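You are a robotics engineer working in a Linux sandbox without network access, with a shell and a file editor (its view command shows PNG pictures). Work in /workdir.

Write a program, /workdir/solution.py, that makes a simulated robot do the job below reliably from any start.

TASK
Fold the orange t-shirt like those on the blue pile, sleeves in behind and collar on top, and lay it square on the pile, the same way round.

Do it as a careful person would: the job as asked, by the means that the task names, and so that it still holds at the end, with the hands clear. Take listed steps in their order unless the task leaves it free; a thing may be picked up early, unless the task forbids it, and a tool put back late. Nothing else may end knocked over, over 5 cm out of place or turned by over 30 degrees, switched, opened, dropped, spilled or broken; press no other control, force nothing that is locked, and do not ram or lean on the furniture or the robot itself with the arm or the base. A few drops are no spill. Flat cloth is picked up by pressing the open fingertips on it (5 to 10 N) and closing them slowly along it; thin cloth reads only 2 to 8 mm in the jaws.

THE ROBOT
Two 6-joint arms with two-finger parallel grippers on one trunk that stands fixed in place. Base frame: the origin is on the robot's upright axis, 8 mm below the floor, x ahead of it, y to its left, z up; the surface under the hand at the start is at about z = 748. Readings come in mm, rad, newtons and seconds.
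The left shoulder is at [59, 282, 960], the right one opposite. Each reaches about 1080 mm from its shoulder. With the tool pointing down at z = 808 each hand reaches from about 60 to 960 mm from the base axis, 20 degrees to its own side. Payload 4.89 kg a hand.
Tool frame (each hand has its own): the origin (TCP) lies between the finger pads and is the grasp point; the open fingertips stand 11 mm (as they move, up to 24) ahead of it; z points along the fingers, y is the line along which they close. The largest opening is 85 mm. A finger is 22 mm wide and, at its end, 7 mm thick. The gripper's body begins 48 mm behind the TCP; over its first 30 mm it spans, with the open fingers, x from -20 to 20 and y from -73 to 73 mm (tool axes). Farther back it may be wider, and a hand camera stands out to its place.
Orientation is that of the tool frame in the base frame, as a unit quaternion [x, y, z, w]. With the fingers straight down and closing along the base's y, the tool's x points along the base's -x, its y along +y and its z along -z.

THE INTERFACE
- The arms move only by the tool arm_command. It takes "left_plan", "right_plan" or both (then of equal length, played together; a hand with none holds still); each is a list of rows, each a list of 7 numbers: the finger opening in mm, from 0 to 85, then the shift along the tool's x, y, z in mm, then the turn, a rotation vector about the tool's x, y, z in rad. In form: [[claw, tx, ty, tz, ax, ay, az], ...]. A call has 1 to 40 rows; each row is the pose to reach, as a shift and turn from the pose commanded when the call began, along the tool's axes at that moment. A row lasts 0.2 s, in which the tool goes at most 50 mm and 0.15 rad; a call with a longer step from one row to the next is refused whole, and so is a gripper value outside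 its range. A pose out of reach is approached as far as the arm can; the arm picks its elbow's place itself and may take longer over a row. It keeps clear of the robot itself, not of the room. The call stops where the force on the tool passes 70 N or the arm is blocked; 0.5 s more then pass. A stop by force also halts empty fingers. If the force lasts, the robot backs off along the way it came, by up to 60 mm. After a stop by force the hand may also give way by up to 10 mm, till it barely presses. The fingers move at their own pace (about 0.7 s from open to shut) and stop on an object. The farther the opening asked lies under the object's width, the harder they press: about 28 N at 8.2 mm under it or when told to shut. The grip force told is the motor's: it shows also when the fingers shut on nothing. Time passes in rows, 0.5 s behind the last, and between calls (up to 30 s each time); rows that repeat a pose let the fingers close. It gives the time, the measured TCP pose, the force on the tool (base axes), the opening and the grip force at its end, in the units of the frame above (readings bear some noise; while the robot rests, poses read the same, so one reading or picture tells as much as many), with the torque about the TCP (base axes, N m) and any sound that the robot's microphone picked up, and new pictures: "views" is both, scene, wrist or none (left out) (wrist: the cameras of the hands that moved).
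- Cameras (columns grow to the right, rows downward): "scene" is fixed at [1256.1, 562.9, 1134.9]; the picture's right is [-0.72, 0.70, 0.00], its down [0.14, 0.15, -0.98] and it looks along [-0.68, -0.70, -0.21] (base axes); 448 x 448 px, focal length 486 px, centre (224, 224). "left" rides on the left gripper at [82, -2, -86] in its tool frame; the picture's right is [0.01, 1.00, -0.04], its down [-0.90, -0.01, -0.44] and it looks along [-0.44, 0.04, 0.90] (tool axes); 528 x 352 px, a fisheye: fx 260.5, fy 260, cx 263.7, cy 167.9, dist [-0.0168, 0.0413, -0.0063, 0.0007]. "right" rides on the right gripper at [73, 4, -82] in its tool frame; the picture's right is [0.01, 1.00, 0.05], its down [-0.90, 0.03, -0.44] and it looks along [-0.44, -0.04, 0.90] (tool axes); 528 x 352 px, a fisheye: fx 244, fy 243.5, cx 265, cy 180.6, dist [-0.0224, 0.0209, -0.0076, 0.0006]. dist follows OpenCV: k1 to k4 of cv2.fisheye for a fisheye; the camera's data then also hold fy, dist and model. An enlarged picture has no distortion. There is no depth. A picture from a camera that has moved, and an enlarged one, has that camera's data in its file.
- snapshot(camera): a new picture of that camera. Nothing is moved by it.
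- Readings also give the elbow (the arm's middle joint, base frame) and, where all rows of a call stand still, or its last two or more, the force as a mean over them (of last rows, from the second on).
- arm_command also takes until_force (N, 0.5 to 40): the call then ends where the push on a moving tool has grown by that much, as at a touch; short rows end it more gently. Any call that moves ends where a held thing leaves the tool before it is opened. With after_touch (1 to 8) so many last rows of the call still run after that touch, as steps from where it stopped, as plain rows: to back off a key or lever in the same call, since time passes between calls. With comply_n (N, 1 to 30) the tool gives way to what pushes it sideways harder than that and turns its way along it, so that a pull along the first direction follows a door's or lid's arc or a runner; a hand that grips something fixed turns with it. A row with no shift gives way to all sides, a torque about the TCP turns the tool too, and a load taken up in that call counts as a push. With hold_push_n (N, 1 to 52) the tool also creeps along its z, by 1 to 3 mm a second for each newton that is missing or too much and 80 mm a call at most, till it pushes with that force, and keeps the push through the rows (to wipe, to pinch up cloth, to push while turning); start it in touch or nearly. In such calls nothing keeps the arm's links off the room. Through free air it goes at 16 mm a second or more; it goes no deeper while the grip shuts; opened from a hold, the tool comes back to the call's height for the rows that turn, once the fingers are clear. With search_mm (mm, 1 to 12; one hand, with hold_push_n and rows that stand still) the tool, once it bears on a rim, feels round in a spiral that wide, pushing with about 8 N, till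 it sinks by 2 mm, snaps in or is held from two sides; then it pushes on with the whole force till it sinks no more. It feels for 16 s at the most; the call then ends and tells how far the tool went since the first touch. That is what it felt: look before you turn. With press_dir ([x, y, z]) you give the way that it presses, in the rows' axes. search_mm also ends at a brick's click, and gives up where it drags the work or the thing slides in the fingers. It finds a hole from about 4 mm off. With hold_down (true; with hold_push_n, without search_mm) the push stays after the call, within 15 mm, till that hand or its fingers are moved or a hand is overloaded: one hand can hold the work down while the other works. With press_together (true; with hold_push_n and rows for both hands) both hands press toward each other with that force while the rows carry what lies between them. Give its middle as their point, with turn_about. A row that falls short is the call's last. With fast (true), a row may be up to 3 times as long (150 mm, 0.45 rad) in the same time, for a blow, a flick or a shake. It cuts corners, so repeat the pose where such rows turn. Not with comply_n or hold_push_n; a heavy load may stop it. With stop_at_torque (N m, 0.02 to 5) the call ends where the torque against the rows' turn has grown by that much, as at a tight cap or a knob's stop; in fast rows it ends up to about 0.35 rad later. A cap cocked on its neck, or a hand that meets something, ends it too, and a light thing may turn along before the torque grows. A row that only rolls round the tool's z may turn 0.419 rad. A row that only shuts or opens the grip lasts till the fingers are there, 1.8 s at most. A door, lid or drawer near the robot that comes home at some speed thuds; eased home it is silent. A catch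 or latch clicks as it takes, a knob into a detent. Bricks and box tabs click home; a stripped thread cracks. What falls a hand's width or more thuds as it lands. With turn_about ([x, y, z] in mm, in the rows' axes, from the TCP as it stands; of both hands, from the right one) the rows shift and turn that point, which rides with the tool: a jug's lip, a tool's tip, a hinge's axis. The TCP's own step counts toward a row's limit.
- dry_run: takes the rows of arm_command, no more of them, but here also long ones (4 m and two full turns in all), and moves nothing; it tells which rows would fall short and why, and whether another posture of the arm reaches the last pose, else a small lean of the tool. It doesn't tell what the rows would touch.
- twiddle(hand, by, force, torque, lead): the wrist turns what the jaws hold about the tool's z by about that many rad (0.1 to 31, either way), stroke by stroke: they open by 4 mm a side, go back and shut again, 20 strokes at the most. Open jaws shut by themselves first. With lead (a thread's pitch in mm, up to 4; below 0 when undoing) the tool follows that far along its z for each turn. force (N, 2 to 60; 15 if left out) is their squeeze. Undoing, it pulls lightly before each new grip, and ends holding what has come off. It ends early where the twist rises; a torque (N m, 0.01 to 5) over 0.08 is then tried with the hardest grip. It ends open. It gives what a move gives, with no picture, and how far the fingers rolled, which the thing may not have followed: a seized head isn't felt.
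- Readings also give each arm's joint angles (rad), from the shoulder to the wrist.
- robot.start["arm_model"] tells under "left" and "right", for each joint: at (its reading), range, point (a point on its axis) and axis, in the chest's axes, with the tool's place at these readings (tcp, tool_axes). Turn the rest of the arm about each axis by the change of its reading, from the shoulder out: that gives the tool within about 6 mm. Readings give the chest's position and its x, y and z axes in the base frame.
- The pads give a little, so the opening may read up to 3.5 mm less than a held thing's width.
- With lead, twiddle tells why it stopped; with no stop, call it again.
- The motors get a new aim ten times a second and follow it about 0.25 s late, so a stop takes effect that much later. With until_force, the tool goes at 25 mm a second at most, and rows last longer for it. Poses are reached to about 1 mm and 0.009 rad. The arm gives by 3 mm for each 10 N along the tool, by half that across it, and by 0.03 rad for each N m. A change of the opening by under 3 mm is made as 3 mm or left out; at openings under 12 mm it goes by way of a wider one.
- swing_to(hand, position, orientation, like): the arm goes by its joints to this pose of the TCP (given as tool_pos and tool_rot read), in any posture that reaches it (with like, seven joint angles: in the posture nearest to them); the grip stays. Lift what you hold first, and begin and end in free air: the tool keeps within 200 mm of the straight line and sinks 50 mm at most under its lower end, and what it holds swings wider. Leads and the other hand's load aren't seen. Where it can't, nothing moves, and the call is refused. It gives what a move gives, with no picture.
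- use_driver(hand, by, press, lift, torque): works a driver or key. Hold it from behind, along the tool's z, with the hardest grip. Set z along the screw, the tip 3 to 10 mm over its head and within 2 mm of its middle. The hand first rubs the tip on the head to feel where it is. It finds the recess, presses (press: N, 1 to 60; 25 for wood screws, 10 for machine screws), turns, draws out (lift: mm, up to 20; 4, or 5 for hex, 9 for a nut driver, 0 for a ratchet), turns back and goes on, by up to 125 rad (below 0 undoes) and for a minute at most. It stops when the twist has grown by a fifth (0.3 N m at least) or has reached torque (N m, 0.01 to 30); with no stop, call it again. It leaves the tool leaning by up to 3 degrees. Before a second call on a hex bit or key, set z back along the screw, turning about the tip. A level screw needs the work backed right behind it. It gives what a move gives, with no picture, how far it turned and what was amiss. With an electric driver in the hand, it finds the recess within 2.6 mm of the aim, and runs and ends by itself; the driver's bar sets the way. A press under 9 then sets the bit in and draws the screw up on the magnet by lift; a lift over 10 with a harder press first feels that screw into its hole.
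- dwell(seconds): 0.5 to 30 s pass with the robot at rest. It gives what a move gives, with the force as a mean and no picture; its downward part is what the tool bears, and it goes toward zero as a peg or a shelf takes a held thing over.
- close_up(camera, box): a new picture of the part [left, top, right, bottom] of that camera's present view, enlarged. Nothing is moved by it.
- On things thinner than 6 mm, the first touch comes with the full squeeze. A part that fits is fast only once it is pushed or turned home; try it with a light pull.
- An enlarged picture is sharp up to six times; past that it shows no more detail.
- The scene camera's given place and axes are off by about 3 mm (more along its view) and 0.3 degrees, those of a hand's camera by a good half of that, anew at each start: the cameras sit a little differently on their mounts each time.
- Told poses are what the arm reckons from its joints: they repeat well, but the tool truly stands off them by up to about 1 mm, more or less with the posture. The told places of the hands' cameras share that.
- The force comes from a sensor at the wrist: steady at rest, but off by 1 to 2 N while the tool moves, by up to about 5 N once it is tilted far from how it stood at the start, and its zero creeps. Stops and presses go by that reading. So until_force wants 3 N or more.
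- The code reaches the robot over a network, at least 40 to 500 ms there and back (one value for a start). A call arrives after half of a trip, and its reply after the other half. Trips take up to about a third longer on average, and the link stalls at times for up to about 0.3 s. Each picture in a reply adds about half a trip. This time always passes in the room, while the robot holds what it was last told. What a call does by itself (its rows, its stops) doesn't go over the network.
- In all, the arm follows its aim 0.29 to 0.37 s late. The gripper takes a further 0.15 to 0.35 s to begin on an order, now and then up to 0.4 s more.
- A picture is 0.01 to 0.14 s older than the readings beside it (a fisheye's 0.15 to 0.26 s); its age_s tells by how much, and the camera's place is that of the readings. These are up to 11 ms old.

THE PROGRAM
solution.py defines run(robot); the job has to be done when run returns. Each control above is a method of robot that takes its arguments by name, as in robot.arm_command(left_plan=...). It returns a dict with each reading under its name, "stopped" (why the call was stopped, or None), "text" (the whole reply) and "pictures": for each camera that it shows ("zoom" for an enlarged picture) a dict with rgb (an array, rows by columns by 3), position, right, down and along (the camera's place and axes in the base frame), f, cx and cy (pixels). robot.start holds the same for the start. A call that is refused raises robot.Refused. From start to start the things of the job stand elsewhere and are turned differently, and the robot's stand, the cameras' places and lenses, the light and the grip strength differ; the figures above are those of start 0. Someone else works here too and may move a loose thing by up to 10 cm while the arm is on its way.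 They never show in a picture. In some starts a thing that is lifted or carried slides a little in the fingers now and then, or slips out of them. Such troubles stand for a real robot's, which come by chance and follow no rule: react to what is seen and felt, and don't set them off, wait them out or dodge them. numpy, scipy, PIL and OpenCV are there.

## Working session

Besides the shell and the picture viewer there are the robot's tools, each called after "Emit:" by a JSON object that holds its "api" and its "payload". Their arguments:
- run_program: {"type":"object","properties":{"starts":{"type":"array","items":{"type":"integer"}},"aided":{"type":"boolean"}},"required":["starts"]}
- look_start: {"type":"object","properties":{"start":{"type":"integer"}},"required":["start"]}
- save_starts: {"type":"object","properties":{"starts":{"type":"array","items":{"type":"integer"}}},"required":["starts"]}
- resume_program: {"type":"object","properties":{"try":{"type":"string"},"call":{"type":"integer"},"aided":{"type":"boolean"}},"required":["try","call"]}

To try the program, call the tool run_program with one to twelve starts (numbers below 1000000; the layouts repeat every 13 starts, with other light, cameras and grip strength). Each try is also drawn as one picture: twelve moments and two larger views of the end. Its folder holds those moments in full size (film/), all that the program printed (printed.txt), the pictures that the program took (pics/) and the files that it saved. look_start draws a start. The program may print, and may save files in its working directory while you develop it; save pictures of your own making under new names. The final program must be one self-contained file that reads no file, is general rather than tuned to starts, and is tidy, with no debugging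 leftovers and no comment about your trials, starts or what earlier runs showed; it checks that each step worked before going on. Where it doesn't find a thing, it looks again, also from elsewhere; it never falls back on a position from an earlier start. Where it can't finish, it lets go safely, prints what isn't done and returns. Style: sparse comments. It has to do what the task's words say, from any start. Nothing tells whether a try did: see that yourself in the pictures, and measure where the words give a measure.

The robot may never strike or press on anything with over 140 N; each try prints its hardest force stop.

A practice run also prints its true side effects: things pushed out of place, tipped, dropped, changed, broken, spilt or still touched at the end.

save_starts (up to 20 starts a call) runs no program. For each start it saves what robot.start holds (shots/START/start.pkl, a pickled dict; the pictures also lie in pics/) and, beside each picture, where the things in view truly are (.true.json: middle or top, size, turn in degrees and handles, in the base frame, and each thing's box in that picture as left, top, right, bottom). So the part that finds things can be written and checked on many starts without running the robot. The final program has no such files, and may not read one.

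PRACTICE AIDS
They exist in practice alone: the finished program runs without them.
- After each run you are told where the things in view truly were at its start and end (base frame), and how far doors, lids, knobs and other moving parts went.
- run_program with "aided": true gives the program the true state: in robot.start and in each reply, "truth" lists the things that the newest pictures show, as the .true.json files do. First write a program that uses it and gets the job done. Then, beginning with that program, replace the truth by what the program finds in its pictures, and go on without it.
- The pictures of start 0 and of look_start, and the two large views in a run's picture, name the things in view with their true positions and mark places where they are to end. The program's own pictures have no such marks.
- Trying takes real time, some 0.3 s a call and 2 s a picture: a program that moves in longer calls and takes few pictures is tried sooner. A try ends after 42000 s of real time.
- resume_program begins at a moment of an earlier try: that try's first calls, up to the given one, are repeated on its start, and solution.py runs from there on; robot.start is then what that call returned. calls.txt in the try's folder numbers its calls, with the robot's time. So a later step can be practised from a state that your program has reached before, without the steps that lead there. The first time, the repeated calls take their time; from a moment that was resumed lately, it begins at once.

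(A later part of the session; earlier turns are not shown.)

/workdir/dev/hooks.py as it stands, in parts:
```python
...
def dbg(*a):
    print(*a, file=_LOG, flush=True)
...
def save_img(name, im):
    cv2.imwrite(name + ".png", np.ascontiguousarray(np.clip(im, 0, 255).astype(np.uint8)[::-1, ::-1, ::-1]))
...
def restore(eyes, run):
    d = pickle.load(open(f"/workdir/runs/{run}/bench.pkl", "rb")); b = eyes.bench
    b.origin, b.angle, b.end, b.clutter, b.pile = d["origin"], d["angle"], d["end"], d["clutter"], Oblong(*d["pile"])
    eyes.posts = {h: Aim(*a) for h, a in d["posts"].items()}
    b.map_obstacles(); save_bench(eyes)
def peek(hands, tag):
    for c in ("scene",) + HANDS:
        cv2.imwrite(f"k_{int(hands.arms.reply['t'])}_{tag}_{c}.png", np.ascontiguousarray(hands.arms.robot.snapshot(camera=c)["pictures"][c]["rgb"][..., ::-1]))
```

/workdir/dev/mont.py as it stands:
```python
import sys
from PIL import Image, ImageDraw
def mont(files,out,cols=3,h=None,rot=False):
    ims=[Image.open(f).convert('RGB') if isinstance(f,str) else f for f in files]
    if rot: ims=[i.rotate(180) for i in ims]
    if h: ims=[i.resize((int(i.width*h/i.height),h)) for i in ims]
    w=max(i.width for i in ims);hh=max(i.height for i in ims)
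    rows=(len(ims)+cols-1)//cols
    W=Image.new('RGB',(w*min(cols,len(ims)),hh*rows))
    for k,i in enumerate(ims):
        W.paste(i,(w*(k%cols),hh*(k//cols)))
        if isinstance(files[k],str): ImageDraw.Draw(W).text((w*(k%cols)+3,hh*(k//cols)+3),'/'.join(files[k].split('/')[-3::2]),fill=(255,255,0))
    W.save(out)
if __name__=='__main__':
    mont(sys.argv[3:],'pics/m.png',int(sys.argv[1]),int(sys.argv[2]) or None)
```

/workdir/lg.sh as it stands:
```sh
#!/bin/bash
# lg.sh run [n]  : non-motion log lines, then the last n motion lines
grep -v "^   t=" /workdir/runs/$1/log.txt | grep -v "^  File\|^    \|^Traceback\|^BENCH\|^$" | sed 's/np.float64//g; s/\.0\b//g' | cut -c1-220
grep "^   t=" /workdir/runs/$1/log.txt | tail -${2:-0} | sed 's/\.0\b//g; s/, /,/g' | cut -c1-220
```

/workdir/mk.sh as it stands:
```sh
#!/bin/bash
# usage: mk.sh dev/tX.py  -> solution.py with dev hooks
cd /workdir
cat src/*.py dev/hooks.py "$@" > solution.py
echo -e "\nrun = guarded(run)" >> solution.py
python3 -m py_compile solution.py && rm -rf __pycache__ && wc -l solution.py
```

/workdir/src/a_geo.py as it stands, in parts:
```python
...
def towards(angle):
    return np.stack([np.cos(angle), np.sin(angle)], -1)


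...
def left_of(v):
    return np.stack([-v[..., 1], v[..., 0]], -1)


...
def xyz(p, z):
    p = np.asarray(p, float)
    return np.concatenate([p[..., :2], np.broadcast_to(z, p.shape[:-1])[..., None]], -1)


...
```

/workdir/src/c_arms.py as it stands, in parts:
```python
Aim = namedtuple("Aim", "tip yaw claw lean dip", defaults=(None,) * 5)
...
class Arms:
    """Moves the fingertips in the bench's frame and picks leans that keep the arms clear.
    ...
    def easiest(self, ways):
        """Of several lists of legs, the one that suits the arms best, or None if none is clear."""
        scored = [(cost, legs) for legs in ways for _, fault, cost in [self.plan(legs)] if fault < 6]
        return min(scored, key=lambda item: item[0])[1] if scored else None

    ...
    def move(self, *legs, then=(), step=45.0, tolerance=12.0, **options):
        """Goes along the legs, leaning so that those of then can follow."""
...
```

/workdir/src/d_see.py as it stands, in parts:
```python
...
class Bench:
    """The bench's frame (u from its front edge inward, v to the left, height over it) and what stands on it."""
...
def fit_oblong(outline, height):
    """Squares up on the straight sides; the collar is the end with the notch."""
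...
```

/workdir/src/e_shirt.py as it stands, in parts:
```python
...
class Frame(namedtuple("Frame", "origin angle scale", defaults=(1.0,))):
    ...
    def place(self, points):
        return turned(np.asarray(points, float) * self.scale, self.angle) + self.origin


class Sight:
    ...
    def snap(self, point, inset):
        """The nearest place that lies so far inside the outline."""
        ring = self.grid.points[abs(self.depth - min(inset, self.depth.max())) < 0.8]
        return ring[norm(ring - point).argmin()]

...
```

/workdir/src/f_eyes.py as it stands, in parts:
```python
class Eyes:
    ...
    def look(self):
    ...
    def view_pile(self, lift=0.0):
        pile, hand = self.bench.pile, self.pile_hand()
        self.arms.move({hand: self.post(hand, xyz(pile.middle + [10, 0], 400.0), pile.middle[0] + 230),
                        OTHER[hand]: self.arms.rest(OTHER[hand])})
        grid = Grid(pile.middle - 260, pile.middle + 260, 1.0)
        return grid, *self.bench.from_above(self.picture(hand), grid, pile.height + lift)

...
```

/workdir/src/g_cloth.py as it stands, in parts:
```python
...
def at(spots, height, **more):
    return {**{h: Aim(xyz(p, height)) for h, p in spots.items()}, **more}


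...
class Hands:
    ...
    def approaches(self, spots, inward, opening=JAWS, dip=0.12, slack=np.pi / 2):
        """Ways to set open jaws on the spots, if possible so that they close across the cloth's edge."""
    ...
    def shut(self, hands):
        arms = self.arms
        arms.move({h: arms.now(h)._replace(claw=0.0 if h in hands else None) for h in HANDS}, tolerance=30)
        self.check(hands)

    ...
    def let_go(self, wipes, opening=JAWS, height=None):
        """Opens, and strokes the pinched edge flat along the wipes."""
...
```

```bash
cd /workdir && cat src/f_eyes.py src/g_cloth.py dev/hooks.py dev/t5.py
```

```text
class Eyes:
    def __init__(self, robot, arms, bench):
        self.robot, self.arms, self.bench = robot, arms, bench
        self.posts = {}

    def picture(self, hand, wide=None, points=None):
        """A hand camera's picture or, given its wide one, an enlargement that holds the points."""
        if wide is None:
            pic = self.robot.snapshot(camera=hand)["pictures"][hand]
        else:
            px = project(wide, self.bench.world(points))
            frame = np.array(wide["rgb"].shape[1::-1])
            half = np.clip(np.ptp(px, axis=0).max() / 2 + 10, 30, frame.min() / 2)
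            middle = np.clip((px.max(0) + px.min(0)) / 2, half, frame - half)
            box = [int(round(c)) for c in (*(middle - half), *(middle + half))]
            pic = self.robot.close_up(camera=hand, box=box)["pictures"]["zoom"]
        tcp, rot = self.arms.measured(hand)
        return {**pic, "tcp": tcp, "axes": rot.as_matrix()}

    def post(self, hand, wish, far):
        """The reachable place nearest to the wish from which the camera sees the bench as far as u = far."""
        shifts = np.array(list(itertools.product(range(-360, 121, 30), range(-300, 301, 50), [0])), float)
        for tip in wish + shifts[np.argsort(norm(shifts))]:
            pitch = 0.0
            for _ in range(4):
                eye = tip[[0, 2]] + turned(np.array([-80.0, 108.0]), pitch)
                pitch = max(0.0, np.arctan2(far - eye[0], eye[1]) - 0.53)
            if self.arms.shape(hand, tip, 0.0, [pitch, 0.0])[1] == 0:
                return Aim(tip, 0.0, 85.0, np.array([pitch, 0.0]))
        raise Setback("there is no place to look from")

    def overview(self, grid):
        pics = [self.picture(h) for h in HANDS]
        return pics, [self.bench.from_above(pic, grid, 0.0) for pic in pics]

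    def patches(self, views, sign):
        """The orange (sign 1) or blue (sign -1) patch in each view."""
        grid = self.bench.grid
        top = (grid.points[..., 0] > 8) & (grid.points[..., 0] < 560)
        return [patch(sign * blur(warmth(rgb), 1), seen & top, grid.cell, 0.4) for rgb, seen in views]

    def common(self, masks):
        both = np.all(masks, 0)
        mask = both if both.sum() * self.bench.grid.cell ** 2 > 8000 else max(masks, key=np.sum)
        return mask if mask.sum() * self.bench.grid.cell ** 2 > 8000 else None

    def find_bench(self):
        arms, bench, grid = self.arms, self.bench, self.bench.grid
        floor = Grid((250, -700), (1150, 700), 2.5)
        arms.move({h: Aim(xyz(arms.now(h).tip, max(arms.now(h).tip[2], 330.0))) for h in HANDS}, tolerance=40)
        for x, pitch, yaw in ((500, 0.25, 0.0), (440, 0.1, 0.4), (520, 0.4, -0.4)):
            bench.origin, bench.angle = np.array([0.0, 0.0, bench.origin[2]]), 0.0
            arms.move({h: Aim(np.array([x, 160 * SIDE[h], 540.0]), yaw, 85.0, pitch * towards(yaw)) for h in HANDS},
                      tolerance=40)
            pics, views = self.overview(floor)
            edge = find_edge(views, floor)
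            if edge is None:
                continue
            bench.origin, bench.angle = xyz(edge[1] * towards(edge[0]), bench.origin[2]), edge[0]
            views = [bench.from_above(pic, grid, 25.0) for pic in pics]
            shirt, pile = (self.common(self.patches(views, sign)) for sign in (1, -1))
            if shirt is not None and pile is not None:
                break
        else:
            raise Setback("the bench with the orange shirt and the blue pile is not to be seen")
        shift = np.array([0.0, grid.points[shirt][:, 1].mean()])
        bench.origin = bench.world(xyz(shift, 0.0))
        bench.pile = fit_oblong(grid.outline(pile) - shift, 55.0)
        bench.end = bench.pile.middle[1] + 225 * np.sign(bench.pile.middle[1])
        self.posts = {h: self.post(h, np.array([40.0, 150 * SIDE[h], 530.0]), 560) for h in HANDS}
        self.feel_bench(self.scan()[1])
        arms.move(self.posts)
        edge = find_edge(self.overview(grid)[1], grid)
        if edge and abs(edge[1]) < 40:
            bench.origin, bench.angle = bench.world(xyz(edge[1] * towards(edge[0]), 0.0)), bench.angle + edge[0]
        self.look_at_pile()
        self.feel_pile()
        self.look_at_pile()

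    def feel(self, hand, spot, high, low):
        arms, yaw = self.arms, self.arms.ahead(hand, spot)
        arms.move({hand: Aim(xyz(spot, high + 90), yaw, 0.0), OTHER[hand]: arms.rest(OTHER[hand])},
                  {hand: Aim(xyz(spot, high))})
        if arms.move({hand: Aim(xyz(spot, low), lean=arms.now(hand).lean)}, step=2.5, tolerance=60, until_force=3.0):
            raise Setback("nothing was felt under the hand")
        height = arms.now(hand).tip[2]
        arms.move({hand: Aim(xyz(spot, high + 110))})
        return height

    def feel_bench(self, shirt):
        arms, bench, grid = self.arms, self.bench, self.bench.grid
        bare = np.minimum.reduce([bench.room - 20, -grid.depth(shirt), 1.5 * grid.points[..., 0]])
        heights = {}
        for h in HANDS:
            merit = np.minimum(bare, 70) + 0.3 * np.minimum(arms.spare(h, grid.points), 140) - 0.05 * norm(grid.points)
            heights[h] = self.feel(h, grid.points.reshape(-1, 2)[merit.argmax()], 35.0, -50.0)
        mean = np.mean(list(heights.values()))
        bench.origin = bench.origin + mean * UP
        arms.bias = {h: heights[h] - mean for h in HANDS}
        self.posts = {h: self.post(h, np.array([40.0, 150 * SIDE[h], 530.0]), 560) for h in HANDS}

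    def pile_hand(self):
        return max(HANDS, key=lambda h: self.arms.spare(h, self.bench.pile.place([90, 0])))

    def feel_pile(self):
        bench = self.bench
        bench.pile = bench.pile._replace(height=self.feel(self.pile_hand(), bench.pile.middle, 110.0, 5.0))

    def scan(self):
        """Looks from both posts, brings the map of the bench up to date and finds the orange patch."""
        bench, grid = self.bench, self.bench.grid
        self.arms.move(self.posts, tolerance=25)
        pics, views = self.overview(grid)
        oranges, blues = self.patches(views, 1), self.patches(views, -1)
        if self.common(oranges) is None:
            raise Setback("the orange shirt is not to be seen on the bench")
        clear = (grid.depth(np.any(oranges + blues, 0)) < -22) & (grid.points[..., 0] > 14)
        clear &= ndimage.binary_erosion(views[0][1] & views[1][1], iterations=5)
        found = [find_clutter(rgb, clear, grid.cell) for rgb, _ in views]
        bench.clutter = np.where(clear, ndimage.binary_opening(np.all(found, 0), iterations=2), bench.clutter)
        bench.map_obstacles()
        return pics, np.any(oranges, 0)

    def look(self):
        bench = self.bench
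        pics, rough = self.scan()
        rim = bench.grid.outline(bench.grid.depth(rough) > -50)
        grid = Grid((-10, rim[:, 1].mean() - 400), (610, rim[:, 1].mean() + 400), 1.0)
        depth, weight = 0.0, 1e-3
        self.robot.dwell(seconds=1.5)  # lets the exposure follow
        for hand, wide in zip(HANDS, pics):
            rgb, seen = bench.from_above(self.picture(hand, wide, xyz(rim, 0.0)), grid, 5.0)
            mask = cloth_mask(rgb, seen & (grid.points[..., 0] > 6))
            depth, weight = depth + seen * np.clip(grid.depth(mask), -30, 30), weight + seen
        mask = largest(depth / weight > 0)
        if mask.sum() < 8000:
            raise Setback("the orange shirt is not to be seen on the bench")
        return Sight(grid, mask)

    def view_neck(self, frame):
        """The cloth round the collar, in the shirt's own frame."""
        neck = frame.place([-50, 0])
        hand = max(HANDS, key=lambda h: self.arms.spare(h, neck))
        self.arms.move({hand: self.post(hand, xyz(neck, 240.0), neck[0] + 120), OTHER[hand]: self.arms.rest(OTHER[hand])})
        grid = Grid((-120, -100), (20, 100), 1.0)
        grid.points = frame.place(grid.points)
        pic = self.picture(hand, self.picture(hand), xyz(grid.points[::10, ::10].reshape(-1, 2), 5.0))
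        return self.bench.from_above(pic, grid, 5.0)[0]

    def neck_shift(self, frame):
        """How far along the shirt the neck's edge lies off its place in the frame, seen by the busy hands."""
        grid = Grid((-100, -16), (50, 16), 1.0)
        along, grid.points = grid.points[:, 0, 0], frame.place(grid.points)
        shifts = []
        for hand in HANDS:
            rgb, seen = self.bench.from_above(self.picture(hand), grid, 2.0)
            tint = ndimage.gaussian_filter1d(warmth(rgb).mean(1), 1.5)
            if seen.all() and tint.max() > tint[-1] + 0.15:
                shifts.append(along[tint > (tint.max() + tint[-1]) / 2].max() - PROFILE[0, 0])
        return (np.mean(shifts) if shifts else 0.0) * towards(frame.angle)

    def view_pile(self, lift=0.0):
        pile, hand = self.bench.pile, self.pile_hand()
        self.arms.move({hand: self.post(hand, xyz(pile.middle + [10, 0], 400.0), pile.middle[0] + 230),
                        OTHER[hand]: self.arms.rest(OTHER[hand])})
        grid = Grid(pile.middle - 260, pile.middle + 260, 1.0)
        return grid, *self.bench.from_above(self.picture(hand), grid, pile.height + lift)

    def look_at_pile(self):
        bench = self.bench
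        for _ in range(3):
            grid, rgb, seen = self.view_pile(-5.0)
            mask = patch(-blur(warmth(rgb), 1), seen & (grid.points[..., 0] > 0), grid.cell, 0.5)
            if mask.sum() < 8000:
                raise Setback("the blue pile is not to be seen")
            before, bench.pile = bench.pile, fit_oblong(grid.outline(mask), bench.pile.height)
            bench.map_obstacles()
            if norm(bench.pile.middle - before.middle) < 35:
                break


# ---------------------------------------------------------------- handling cloth

HOVER, PINCH, JAWS, INSET = 100.0, 0.5, 26.0, 12.0


def at(spots, height, **more):
    return {**{h: Aim(xyz(p, height)) for h, p in spots.items()}, **more}


def arc(start, end, height, drag=0.0):
    """The path of an edge that is turned over from start to end, after it has drawn the cloth back by drag."""
    t = np.linspace(0, np.pi, 9)[1:, None]
    back = drag * unit(start - end)
    rise = np.maximum(height * t / np.pi, 0.41 * norm(end - start) * np.sin(t))
    lead = [xyz(start + 0.3 * back, 15.0), xyz(start + back, 15.0)] if drag else []
    return np.vstack([xyz(start, PINCH), *lead, np.c_[start + back + (end - start) * (1 - np.cos(t)) / 2, rise]])


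class Hands:
    def __init__(self, arms, bench):
        self.arms, self.bench = arms, bench

    def approaches(self, spots, inward, opening=JAWS, dip=0.12, slack=np.pi / 2):
        """Ways to set open jaws on the spots, if possible so that they close across the cloth's edge."""
        arms, choices = self.arms, []
        for h, p in spots.items():
            ahead = arms.ahead(h, p)
            choices.append([])
            for square in bearing(inward[h]) + np.array([0.5, -0.5]) * np.pi:
                aims = [(Aim(xyz(p, PINCH), ahead + wrap(square + off - ahead), opening, None, dip * inward[h]), off)
                        for off in np.linspace(-slack, slack, 9)]
                choices[-1].append(min(aims, key=lambda item: arms.cost(h, item[0]) + 2 * item[1] ** 2)[0])
        idle = {h: arms.rest(h) for h in HANDS if h not in spots}
        return [[{**{h: Aim(xyz(a.tip, HOVER), a.yaw, opening) for h, a in zip(spots, aims)}, **idle},
                 {h: a._replace(tip=xyz(a.tip, 28.0)) for h, a in zip(spots, aims)},
                 {**dict(zip(spots, aims)), "step": 7}] for aims in itertools.product(*choices)]

    def touch(self, hand):
        """Lowers the hand till it bears on the cloth, and tells the height."""
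        now = self.arms.now(hand)
        self.arms.move({**{h: self.arms.now(h) for h in HANDS}, hand: now._replace(tip=xyz(now.tip, -4.0))},
                       step=4.0, until_force=3.5, tolerance=30)
        return self.arms.now(hand).tip[2]

    def shut(self, hands):
        arms = self.arms
        arms.move({h: arms.now(h)._replace(claw=0.0 if h in hands else None) for h in HANDS}, tolerance=30)
        self.check(hands)

    def check(self, hands):
        for h in hands:
            if not self.arms.holds(h):
                raise Setback(f"the {h} hand holds no cloth")

    def let_go(self, wipes, opening=JAWS, height=None):
        """Opens, and strokes the pinched edge flat along the wipes."""
        arms = self.arms
        tips = {h: arms.now(h).tip for h in wipes}
        arms.move({h: arms.now(h)._replace(claw=opening if h in wipes else None) for h in HANDS}, tolerance=30)
        ends = {h: tips[h] + xyz(wipes[h], 0.0 if height is None else height - tips[h][2]) for h in wipes}
        arms.move({**{h: Aim(p) for h, p in ends.items()}, "step": 10}, {h: Aim(p + 90 * UP) for h, p in ends.items()},
                  tolerance=30)

    def plan_carry(self, paths):
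        """The legs that pinch where the two paths begin and follow them."""
        ways = []
        for hands in (HANDS, HANDS[::-1]):
            tracks = dict(zip(hands, paths))
            if min(self.arms.spare(h, path).min() for h, path in tracks.items()) > -15:
                spots = {h: path[0, :2] for h, path in tracks.items()}
                carry = [{**{h: Aim(p) for h, p in zip(hands, points)}, "step": 22} for points in zip(*paths)]
                inward = {h: unit((path[-1] - path[-3])[:2]) for h, path in tracks.items()}
                ways += [down + carry[1:] for down in self.approaches(spots, inward)]
        return self.arms.easiest(ways)

    def turn_over(self, legs, wipe, slid=lambda: np.zeros(2)):
        """Plays a planned fold; from the top of the arc on, it follows by as much as the cloth has slid."""
        arms = self.arms
        arms.move(*legs[:3], then=legs[3:])
        self.shut(HANDS)
        arms.move(*legs[3:-3], then=legs[-3:])
        self.check(HANDS)
        shift = xyz(slid(), 0.0)
        arms.move(*({**leg, **{h: Aim(leg[h].tip + shift) for h in HANDS}} for leg in legs[-3:]))
        self.check(HANDS)
        self.let_go({h: wipe * unit((legs[-1][h].tip - legs[2][h].tip)[:2]) for h in HANDS})

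    def stack(self, packet, grip):
        """Takes the packet, which lies face down, by its collar end and lays it face up on the pile."""
        arms, pile = self.arms, self.bench.pile
        ahead, aside = packet.own(grip)
        hang = ahead + packet.size[0] / 2
        back, forth = -towards(packet.angle), towards(pile.angle)
        goal = pile.place([ahead, -aside])
        bow = [(hang * (1 - np.cos(t) ** 1.35), hang * np.sin(t) ** 1.35) for t in np.linspace(0, np.pi / 2 - 1e-6, 7)]
        high = pile.height + hang + 60
        ways = []
        for h in HANDS:
            if min(arms.spare(h, grip), arms.spare(h, goal)) < -30:
                continue
            for down in self.approaches({h: grip}, {h: back}, 40.0, 0.2, 0.0):
                yaw = arms.ahead(h, goal) + wrap(down[0][h].yaw + pile.angle - packet.angle + np.pi - arms.ahead(h, goal))
                ways.append([*down, *(at({h: grip + x * back}, z + 10, step=22) for x, z in bow[1:]),
                             at({h: grip + hang * back}, high),
                             {h: Aim(xyz(goal - hang * forth, high), yaw), "step": 25}, {"rows": 4},
                             *(at({h: goal - x * forth}, pile.height + z + 14, step=18) for x, z in bow[::-1])])
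        legs = arms.easiest(ways)
        if legs is None:
            raise Setback("no hand can carry the folded shirt to the pile")
        hand = next(h for h in HANDS if h in legs[1])
        arms.move(*legs[:3], then=legs[3:])
        self.shut([hand])
        arms.move(*legs[3:10], then=legs[10:])
        self.check([hand])
        peek(self, "hang")
        arms.move(*legs[10:])
        self.check([hand])
        peek(self, "laid")
        self.let_go({hand: 30 * forth})

    def plan_slide(self, spots, before, after):
        """The legs that press open fingertips on the spots and slide the cloth from one frame to the other."""
        turn = wrap(after.angle - before.angle)
        frames = [Frame(before.origin + k * (after.origin - before.origin), before.angle + k * turn)
                  for k in np.linspace(0, 1, 2 + int(abs(turn) / 0.25))[1:]]
        across = {h: towards(self.arms.ahead(h, p) + (np.pi - turn) / 2) for h, p in spots.items()}
        return [down + [{**{h: Aim(xyz(f.place(before.own(p)), PINCH), down[0][h].yaw + f.angle - before.angle)
                            for h, p in spots.items()}, "step": 16} for f in frames]
                for down in self.approaches(spots, across, dip=0.0)]

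    def slide(self, legs):
        arms = self.arms
        hands = [h for h in HANDS if h in legs[1]]
        arms.move(*legs[:2], then=legs[2:])
        heights = {h: self.touch(h) - 2.0 for h in hands}
        arms.move(*({**leg, **{h: leg[h]._replace(tip=xyz(leg[h].tip, heights[h])) for h in hands}} for leg in legs[2:]),
                  {h: Aim(xyz(legs[-1][h].tip, HOVER + 20)) for h in hands})


# ---- dev hooks
import pickle, time
_T0 = time.time()
_N = [0]
_pic = Eyes.picture
def _picture(self, hand, wide=None, points=None):
    keep = {}
    class R:
        def __getattr__(s, name):
            def f(**k):
                keep["r"] = getattr(robot, name)(**k)
                return keep["r"]
            return f
    robot, self.robot = self.robot, R()
    try:
        pic = _pic(self, hand, wide, points)
    finally:
        self.robot = robot
    _N[0] += 1
    tr = keep["r"].get("truth")
    tr = (tr["things"] if isinstance(tr, dict) else tr) if tr else []
    self.truth = next((o for o in tr if o["name"].startswith("orange")), getattr(self, "truth", None))
    pickle.dump({"pic": pic, "truth": tr, "origin": self.bench.origin, "angle": self.bench.angle}, open(f"p{_N[0]:03d}_{hand}{'' if wide is None else '_z'}.pkl", "wb"))
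    return pic
Eyes.picture = _picture
_LOG = open("log.txt", "w")
def dbg(*a):
    print(*a, file=_LOG, flush=True)
_send = Arms.send
def _send2(self, rows, options):
    try:
        return _send(self, rows, options)
    except Setback as e:
        dbg("   SETBACK", str(e)[:120], [l[:160] for l in self.reply["text"].split("\n") if "out of reach" in l])
        raise
    finally:
        r = self.reply
        dbg(f"   t={r['t']} real={time.time()-_T0:.0f} n={len(rows)}", *[f"{h[0]}: {self.now(h).tip.round(1).tolist()} y={self.now(h).yaw:.2f} ln={self.now(h).lean.round(2).tolist()} e={norm(self.sent[h][0]-self.measured(h)[0]):.1f} F={r[h+'_ft_force']} o={r[h+'_opening']}" for h in HANDS],
            [l[:100] for l in r["text"].split("\n") if "sound" in l or "heard" in l] or "")
Arms.send = _send2
def save_img(name, im):
    cv2.imwrite(name + ".png", np.ascontiguousarray(np.clip(im, 0, 255).astype(np.uint8)[::-1, ::-1, ::-1]))
def save_map(eyes, name="map"):
    b = eyes.bench
    pics, shirt = eyes.scan()
    im = np.mean([b.from_above(p, b.grid, 0.0)[0] * (0.5 + 0.5 * b.from_above(p, b.grid, 0.0)[1][..., None]) for p in pics], 0)
    for m, c in ((shirt, (255, 0, 255)), (b.clutter, (255, 0, 0)), (b.pile.inside(b.grid.points) > 0, (255, 255, 0)), (b.grid.points[..., 0] > 0, (0, 255, 0)), (norm(b.grid.points - b.pile.place([90, 0])) < 12, (255, 255, 0))):
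        im[m & ~ndimage.binary_erosion(m)] = c
    save_img(name, im)
def guarded(f):
    def run(robot):
        import traceback
        try:
            f(robot)
        except Exception as e:
            dbg(traceback.format_exc())
            tb = traceback.extract_tb(e.__traceback__)
            print("EXC", type(e).__name__, str(e)[:100], [f"{t.name}:{t.lineno}" for t in tb[1:]])
    return run
_look = Eyes.look
def _look2(self):
    s = _look(self)
    tr = getattr(self, "truth", None)
    t = self.bench.local(np.array(tr["own_corners"] + [tr["neck"]], float)) if tr else None
    pickle.dump({"low": s.grid.low, "mask": s.mask, "n": _N[0], "truth": t, "open": tr and tr["lies_open"], "t": self.arms.reply["t"]}, open(f"look{_N[0]:03d}.pkl", "wb"))
    dbg("LOOK", _N[0], "area", s.area, "open", tr and tr["lies_open"], None if t is None else t.round().astype(int).tolist())
    return s
Eyes.look = _look2
def save_bench(eyes):
    bench = eyes.bench
    pickle.dump(dict(origin=bench.origin, angle=bench.angle, end=bench.end, clutter=bench.clutter, pile=tuple(bench.pile), posts={h: tuple(a) for h, a in eyes.posts.items()}), open("bench.pkl", "wb"))
    dbg("BENCH", bench.origin.round(1), bench.angle, bench.pile)
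def restore(eyes, run):
    d = pickle.load(open(f"/workdir/runs/{run}/bench.pkl", "rb")); b = eyes.bench
    b.origin, b.angle, b.end, b.clutter, b.pile = d["origin"], d["angle"], d["end"], d["clutter"], Oblong(*d["pile"])
    eyes.posts = {h: Aim(*a) for h, a in d["posts"].items()}
    b.map_obstacles(); save_bench(eyes)
def peek(hands, tag):
    for c in ("scene",) + HANDS:
        cv2.imwrite(f"k_{int(hands.arms.reply['t'])}_{tag}_{c}.png", np.ascontiguousarray(hands.arms.robot.snapshot(camera=c)["pictures"][c]["rgb"][..., ::-1]))

def run(robot):
    bench = Bench(); arms = Arms(robot, bench); eyes = Eyes(robot, arms, bench); hands = Hands(arms, bench)
    restore(eyes, "018_start29")
    s = eyes.look(); pile = bench.pile
    packet = fit_oblong(s.outline, 20.0); dbg(packet)
    grip = s.snap(packet.place([0, -100]), 16.0)
    goal = pile.place(packet.own(grip))
    inward = left_of(towards(packet.angle)); h = "right"
    ways = []
    for down in hands.approaches({h: grip}, {h: inward}, 46.0, 0.28, 0.0):
        yaw = down[0][h].yaw + pile.angle - packet.angle
        ways.append(down + [{h: Aim(xyz(goal + d * left_of(towards(pile.angle)), z), yaw), "step": 16} for d, z in ((300, 60), (225, pile.height + 55), (150, pile.height + 50), (50, pile.height + 22), (0, pile.height + 12))])
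    legs = arms.easiest(ways)
    arms.move(*legs[:3], then=legs[3:]); hands.shut([h])
    arms.move(*legs[3:5], then=legs[5:]); peek(hands, "a")
    arms.move(*legs[5:]); peek(hands, "b")
    hands.let_go({h: -12 * inward}, 40.0)
    grid, rgb, seen = eyes.view_pile(12.0)
    save_img("final", rgb[90:-90, 90:-90]); peek(hands, "c")
```

Emit:
{"api": "resume_program", "payload": {"try": "022_start29", "call": 123, "aided": true}}

```text
start 29: the program ran to its end; ended at 308 s after 23 calls; force stops 0; side effects: none; picture: runs/025_start29/film.png
truly, at the start (base frame, mm): orange t-shirt middle [759.0, 43.0, 773.0], its own corners (two of the hem, then the upper outer ends) [[778.0, 43.0, 748.0], [728.0, 87.0, 748.0], [695.0, 114.0, 752.0], [845.0, -5.0, 748.0]], the middle of its top edge [722.0, 152.0, 748.0], 24% lying open; folded blue t-shirt middle [845.0, -293.0, 778.0], turned -78.0 degrees; folded blue t-shirt middle [857.0, -299.0, 757.0], turned -81.0 degrees; shade ring middle [565.0, 413.0, 756.0], turned 20.0 degrees; shade ring middle [687.0, 388.0, 756.0], turned -22.0 degrees
truly, at the end (base frame, mm): orange t-shirt middle [836.0, -311.0, 796.0], its own corners (two of the hem, then the upper outer ends) [[935.0, -347.0, 808.0], [931.0, -266.0, 793.0], [853.0, -304.0, 802.0], [845.0, -306.0, 805.0]], the middle of its top edge [942.0, -281.0, 790.0], 27% lying open; shade ring middle [565.0, 413.0, 756.0], turned 20.0 degrees; folded blue t-shirt middle [859.0, -353.0, 778.0], turned -76.0 degrees; folded blue t-shirt middle [863.0, -326.0, 757.0], turned -80.0 degrees; enamel shade middle [648.0, 552.0, 760.0], turned 16.0 degrees; shade ring middle [687.0, 388.0, 756.0], turned -22.0 degrees; enamel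 shade middle [569.0, 719.0, 760.0], turned -29.0 degrees
```

```bash
cd /workdir && ./lg.sh 025_start29 9 && python3 dev/mont.py 4 400 runs/025_start29/k_*_scene.png runs/025_start29/final.png runs/025_start29/k_*_right.png
```

```text
LOOK 4 area 42418 open 0.29 [[305, -33, 20], [296, 50, 4], [221, 17, 12], [217, 13, 18], [309, 37, 2]]
Oblong(middle=array([216.29349174,  11.01772048]), angle=(0.10478318465872283), size=array([225.33092639, 209.7126474 ]), height=20)
   t=282 real=10 n=1 l: [40.4,150.1,529.8] y=0.00 ln=[0.26,-0] e=0.5 F=[-0.7,0,0.1] o=85 r: [40.3,-149.9,529.6] y=0.00 ln=[0.26,0] e=0.5 F=[-0.2,0.1,-1.1] o=85 
   t=290.5 real=38 n=18 l: [-77.8,436.9,329.7] y=0.34 ln=[0,-0] e=0.4 F=[0.2,-0.3,0.3] o=85 r: [226,-78.1,0.5] y=0.10 ln=[-0.03,0.28] e=3.2 F=[-2,-1.3,6.5] o=46.8 
   t=292.1 real=70 n=1 l: [-77.8,436.9,329.7] y=0.34 ln=[0,-0] e=0.2 F=[0.1,-0.1,0.3] o=85 r: [226,-78.1,0.5] y=0.10 ln=[-0.03,0.28] e=5.2 F=[-2.5,2,10.2] o=5.1 
   t=295.9 real=159 n=15 l: [-77.5,436.9,329.6] y=0.34 ln=[0,-0] e=0.3 F=[0.2,-0.1,-0.1] o=85 r: [187.8,-264.9,95.5] y=0.04 ln=[0,0] e=0.6 F=[0,0.4,-1.3] o=4.3 
   t=300.6 real=292 n=16 l: [-77.5,436.9,329.5] y=0.34 ln=[0,-0] e=0.2 F=[-0.3,-0.4,0.1] o=85 r: [197.1,-489.7,52.5] y=0.04 ln=[-0.06,-0.19] e=1.9 F=[0.3,2.5,2.5] o=4.3 
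   t=302.9 real=357 n=1 l: [-77.5,436.9,329.5] y=0.34 ln=[0,-0] e=0.1 F=[-0.5,-0.4,0] o=85 r: [197.1,-489.7,52.5] y=0.04 ln=[-0.06,-0.19] e=0.9 F=[1.2,-0.6,0.5] o=40.6 
   t=304.5 real=391 n=4 l: [-77.3,436.9,329.4] y=0.34 ln=[-0,-0] e=0.2 F=[-0.5,-0.6,0] o=85 r: [198,-501.9,142.2] y=0.04 ln=[-0.06,-0.19] e=0.6 F=[0.8,0,-1.5] o=40.6 
   t=307.1 real=394 n=9 l: [-77.6,436.7,329.7] y=0.34 ln=[0,-0] e=0.5 F=[0.2,-0.5,-0.4] o=85 r: [173.3,-400.3,400] y=-0.00 ln=[0.06,0] e=0.4 F=[-0.1,-0.1,-1.1] o=84.6 
```

View /workdir/pics/m.png

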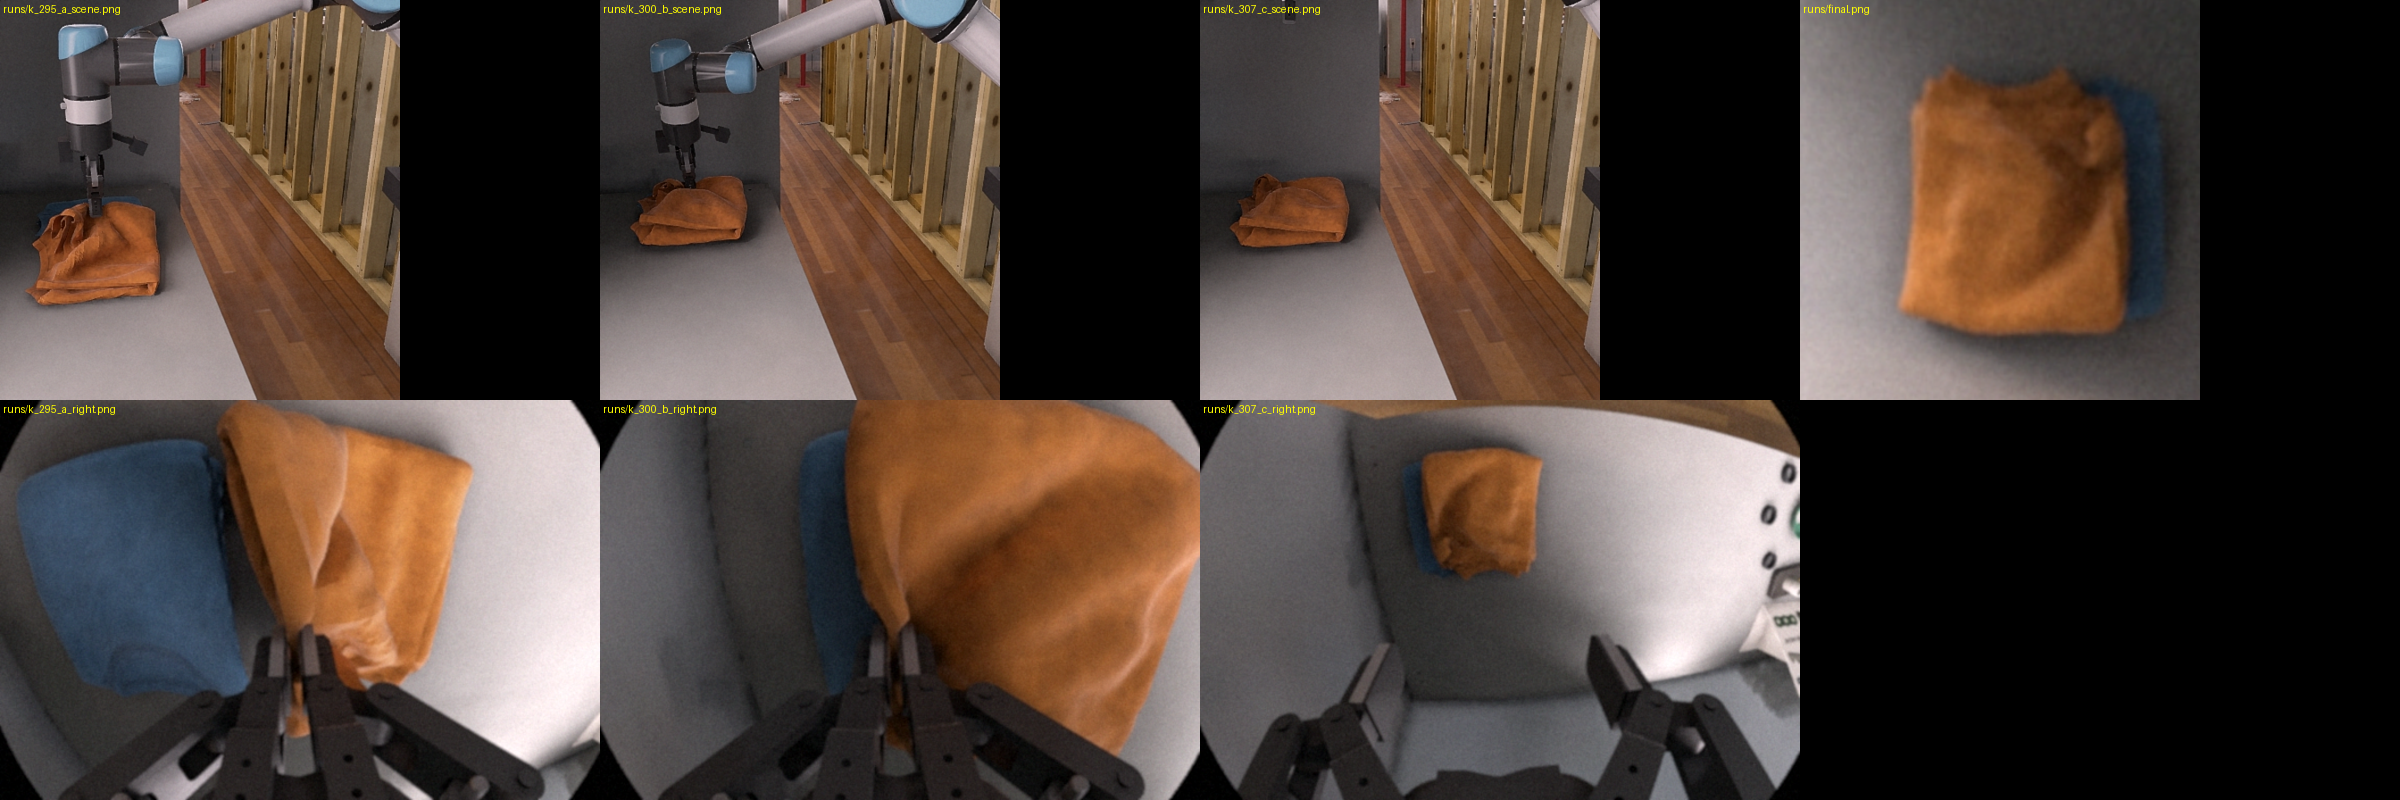

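```bash
cd /workdir
cat > dev/t6.py <<'E'

def run(robot):
    bench = Bench(); arms = Arms(robot, bench); eyes = Eyes(robot, arms, bench); hands = Hands(arms, bench)
    restore(eyes, "018_start29")
    flip = FLIP
    s = eyes.look(); pile = bench.pile
    packet = fit_oblong(s.outline, 20.0); dbg(packet)
    side = 1 if flip else -1
    grip = s.snap(packet.place([0, 100 * side]), 16.0)
    goal = pile.place([0, -pile.size[1] / 2 + 12])
    inward = -side * left_of(towards(packet.angle)); h = "right"
    back = left_of(towards(pile.angle))
    hang = 182.0
    bow = [(hang * (1 - np.cos(t) ** 1.35), hang * np.sin(t) ** 1.35) for t in np.linspace(0, np.pi / 2 - 1e-6, 7)]
    ways = []
    for down in hands.approaches({h: grip}, {h: inward}, 46.0, 0.28, 0.0):
        yaw = down[0][h].yaw + pile.angle - packet.angle
        up = [at({h: grip + x * inward}, z + 10, step=20) for x, z in bow[1:]] if flip else [at({h: grip - 60 * inward}, 120.0, step=20)]
        ways.append(down + up + [{h: Aim(xyz(goal + (hang + 60) * back, pile.height + hang + 30), yaw), "step": 20}, at({h: goal + hang * back}, pile.height + hang + 30, step=15)]
                    + [at({h: goal + x * back}, pile.height + z + 12 - 25 * z / hang, step=15) for x, z in bow[::-1]])
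    legs = arms.easiest(ways)
    arms.move(*legs[:3], then=legs[3:]); hands.shut([h])
    arms.move(*legs[3:-7], then=legs[-7:]); peek(hands, "a")
    arms.move(*legs[-7:-3], then=legs[-3:]); peek(hands, "b")
    arms.move(*legs[-3:]); peek(hands, "c")
    hands.let_go({h: -12 * back}, 40.0)
    grid, rgb, seen = eyes.view_pile(12.0)
    save_img("final", rgb[90:-90, 90:-90]); peek(hands, "d")
FLIP = True
E
./mk.sh dev/t6.py
```

```text
1036 solution.py
```

Emit:
{"api": "resume_program", "payload": {"try": "022_start29", "call": 123, "aided": true}}

```text
start 29: the program ran to its end; ended at 320 s after 27 calls; force stops 0; side effects: none; picture: runs/026_start29/film.png
truly, at the start (base frame, mm): orange t-shirt middle [759.0, 43.0, 773.0], its own corners (two of the hem, then the upper outer ends) [[778.0, 43.0, 748.0], [728.0, 87.0, 748.0], [695.0, 114.0, 752.0], [845.0, -5.0, 748.0]], the middle of its top edge [722.0, 152.0, 748.0], 24% lying open; folded blue t-shirt middle [845.0, -293.0, 778.0], turned -78.0 degrees; folded blue t-shirt middle [857.0, -299.0, 757.0], turned -81.0 degrees; shade ring middle [565.0, 413.0, 756.0], turned 20.0 degrees; shade ring middle [687.0, 388.0, 756.0], turned -22.0 degrees
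truly, at the end (base frame, mm): orange t-shirt middle [818.0, -286.0, 792.0], its own corners (two of the hem, then the upper outer ends) [[896.0, -180.0, 749.0], [914.0, -313.0, 803.0], [830.0, -264.0, 793.0], [820.0, -160.0, 759.0]], the middle of its top edge [916.0, -273.0, 796.0], 34% lying open; shade ring middle [565.0, 413.0, 756.0], turned 20.0 degrees; folded blue t-shirt middle [846.0, -297.0, 778.0], turned -77.0 degrees; folded blue t-shirt middle [857.0, -300.0, 757.0], turned -81.0 degrees; enamel shade middle [648.0, 552.0, 760.0], turned 16.0 degrees; shade ring middle [687.0, 388.0, 756.0], turned -22.0 degrees; enamel shade middle [569.0, 719.0, 760.0], turned -29.0 degrees
```

```bash
cd /workdir && ./lg.sh 026_start29 7 && python3 dev/mont.py 5 380 runs/026_start29/k_*_scene.png runs/026_start29/final.png runs/026_start29/k_*_[abc]_right.png
```

```text
LOOK 4 area 42421 open 0.29 [[305, -33, 20], [296, 50, 4], [221, 17, 12], [217, 13, 18], [309, 37, 2]]
Oblong(middle=array([216.32059357,  11.00441146]), angle=(0.10558851071996944), size=array([225.36351721, 209.65345648]), height=20)
   t=296.4 real=155 n=1 l: [-77.8,436.8,329.8] y=0.34 ln=[0,0] e=0.3 F=[-0.6,-0.2,0.3] o=85 r: [209,97.9,0.5] y=0.11 ln=[0.39,-0.24] e=4 F=[1.4,-1.1,3.5] o=6.2 
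   t=303.2 real=283 n=30 l: [-77.5,436.8,329.8] y=0.34 ln=[-0,-0] e=0.2 F=[-0.1,-0.1,-0.1] o=85 r: [188.8,-296.6,252.5] y=0.04 ln=[0.14,-0.01] e=1 F=[-0.5,0.3,-1.7] o=4.7 
   t=307.6 real=370 n=14 l: [-77.4,436.8,329.7] y=0.34 ln=[-0,-0] e=0.1 F=[-0.3,-0.5,-0.3] o=85 r: [193.5,-410.5,150.8] y=0.04 ln=[0.14,-0.03] e=0.8 F=[0.2,0.3,-1.5] o=4.7 
   t=310.9 real=446 n=9 l: [-77.5,436.9,329.7] y=0.34 ln=[-0,-0] e=0.1 F=[0.1,-0.2,-0.3] o=85 r: [196.4,-478.5,52.5] y=0.04 ln=[0.13,-0.04] e=1.5 F=[0.1,0.8,3.1] o=4.7 
   t=314.1 real=523 n=1 l: [-77.5,436.9,329.7] y=0.34 ln=[-0,-0] e=0.1 F=[-0.1,-0.3,-0.2] o=85 r: [196.4,-478.5,52.5] y=0.04 ln=[0.13,-0.04] e=2.1 F=[-0.1,0.4,-0.5] o=40.2 
   t=315.8 real=554 n=4 l: [-77.3,436.8,329.7] y=0.34 ln=[-0,0] e=0.1 F=[0.1,0,0.8] o=85 r: [196.6,-490.8,142.6] y=0.04 ln=[0.25,-0.09] e=0.4 F=[0.2,0.3,-2] o=40.2 
   t=318.4 real=557 n=9 l: [-77.7,436.8,329.8] y=0.34 ln=[-0,0] e=0.4 F=[-0.1,-0.3,-0.1] o=85 r: [172.5,-400.3,399.7] y=-0.00 ln=[0.06,0] e=0.6 F=[0.2,-0.2,-1.1] o=85 
```

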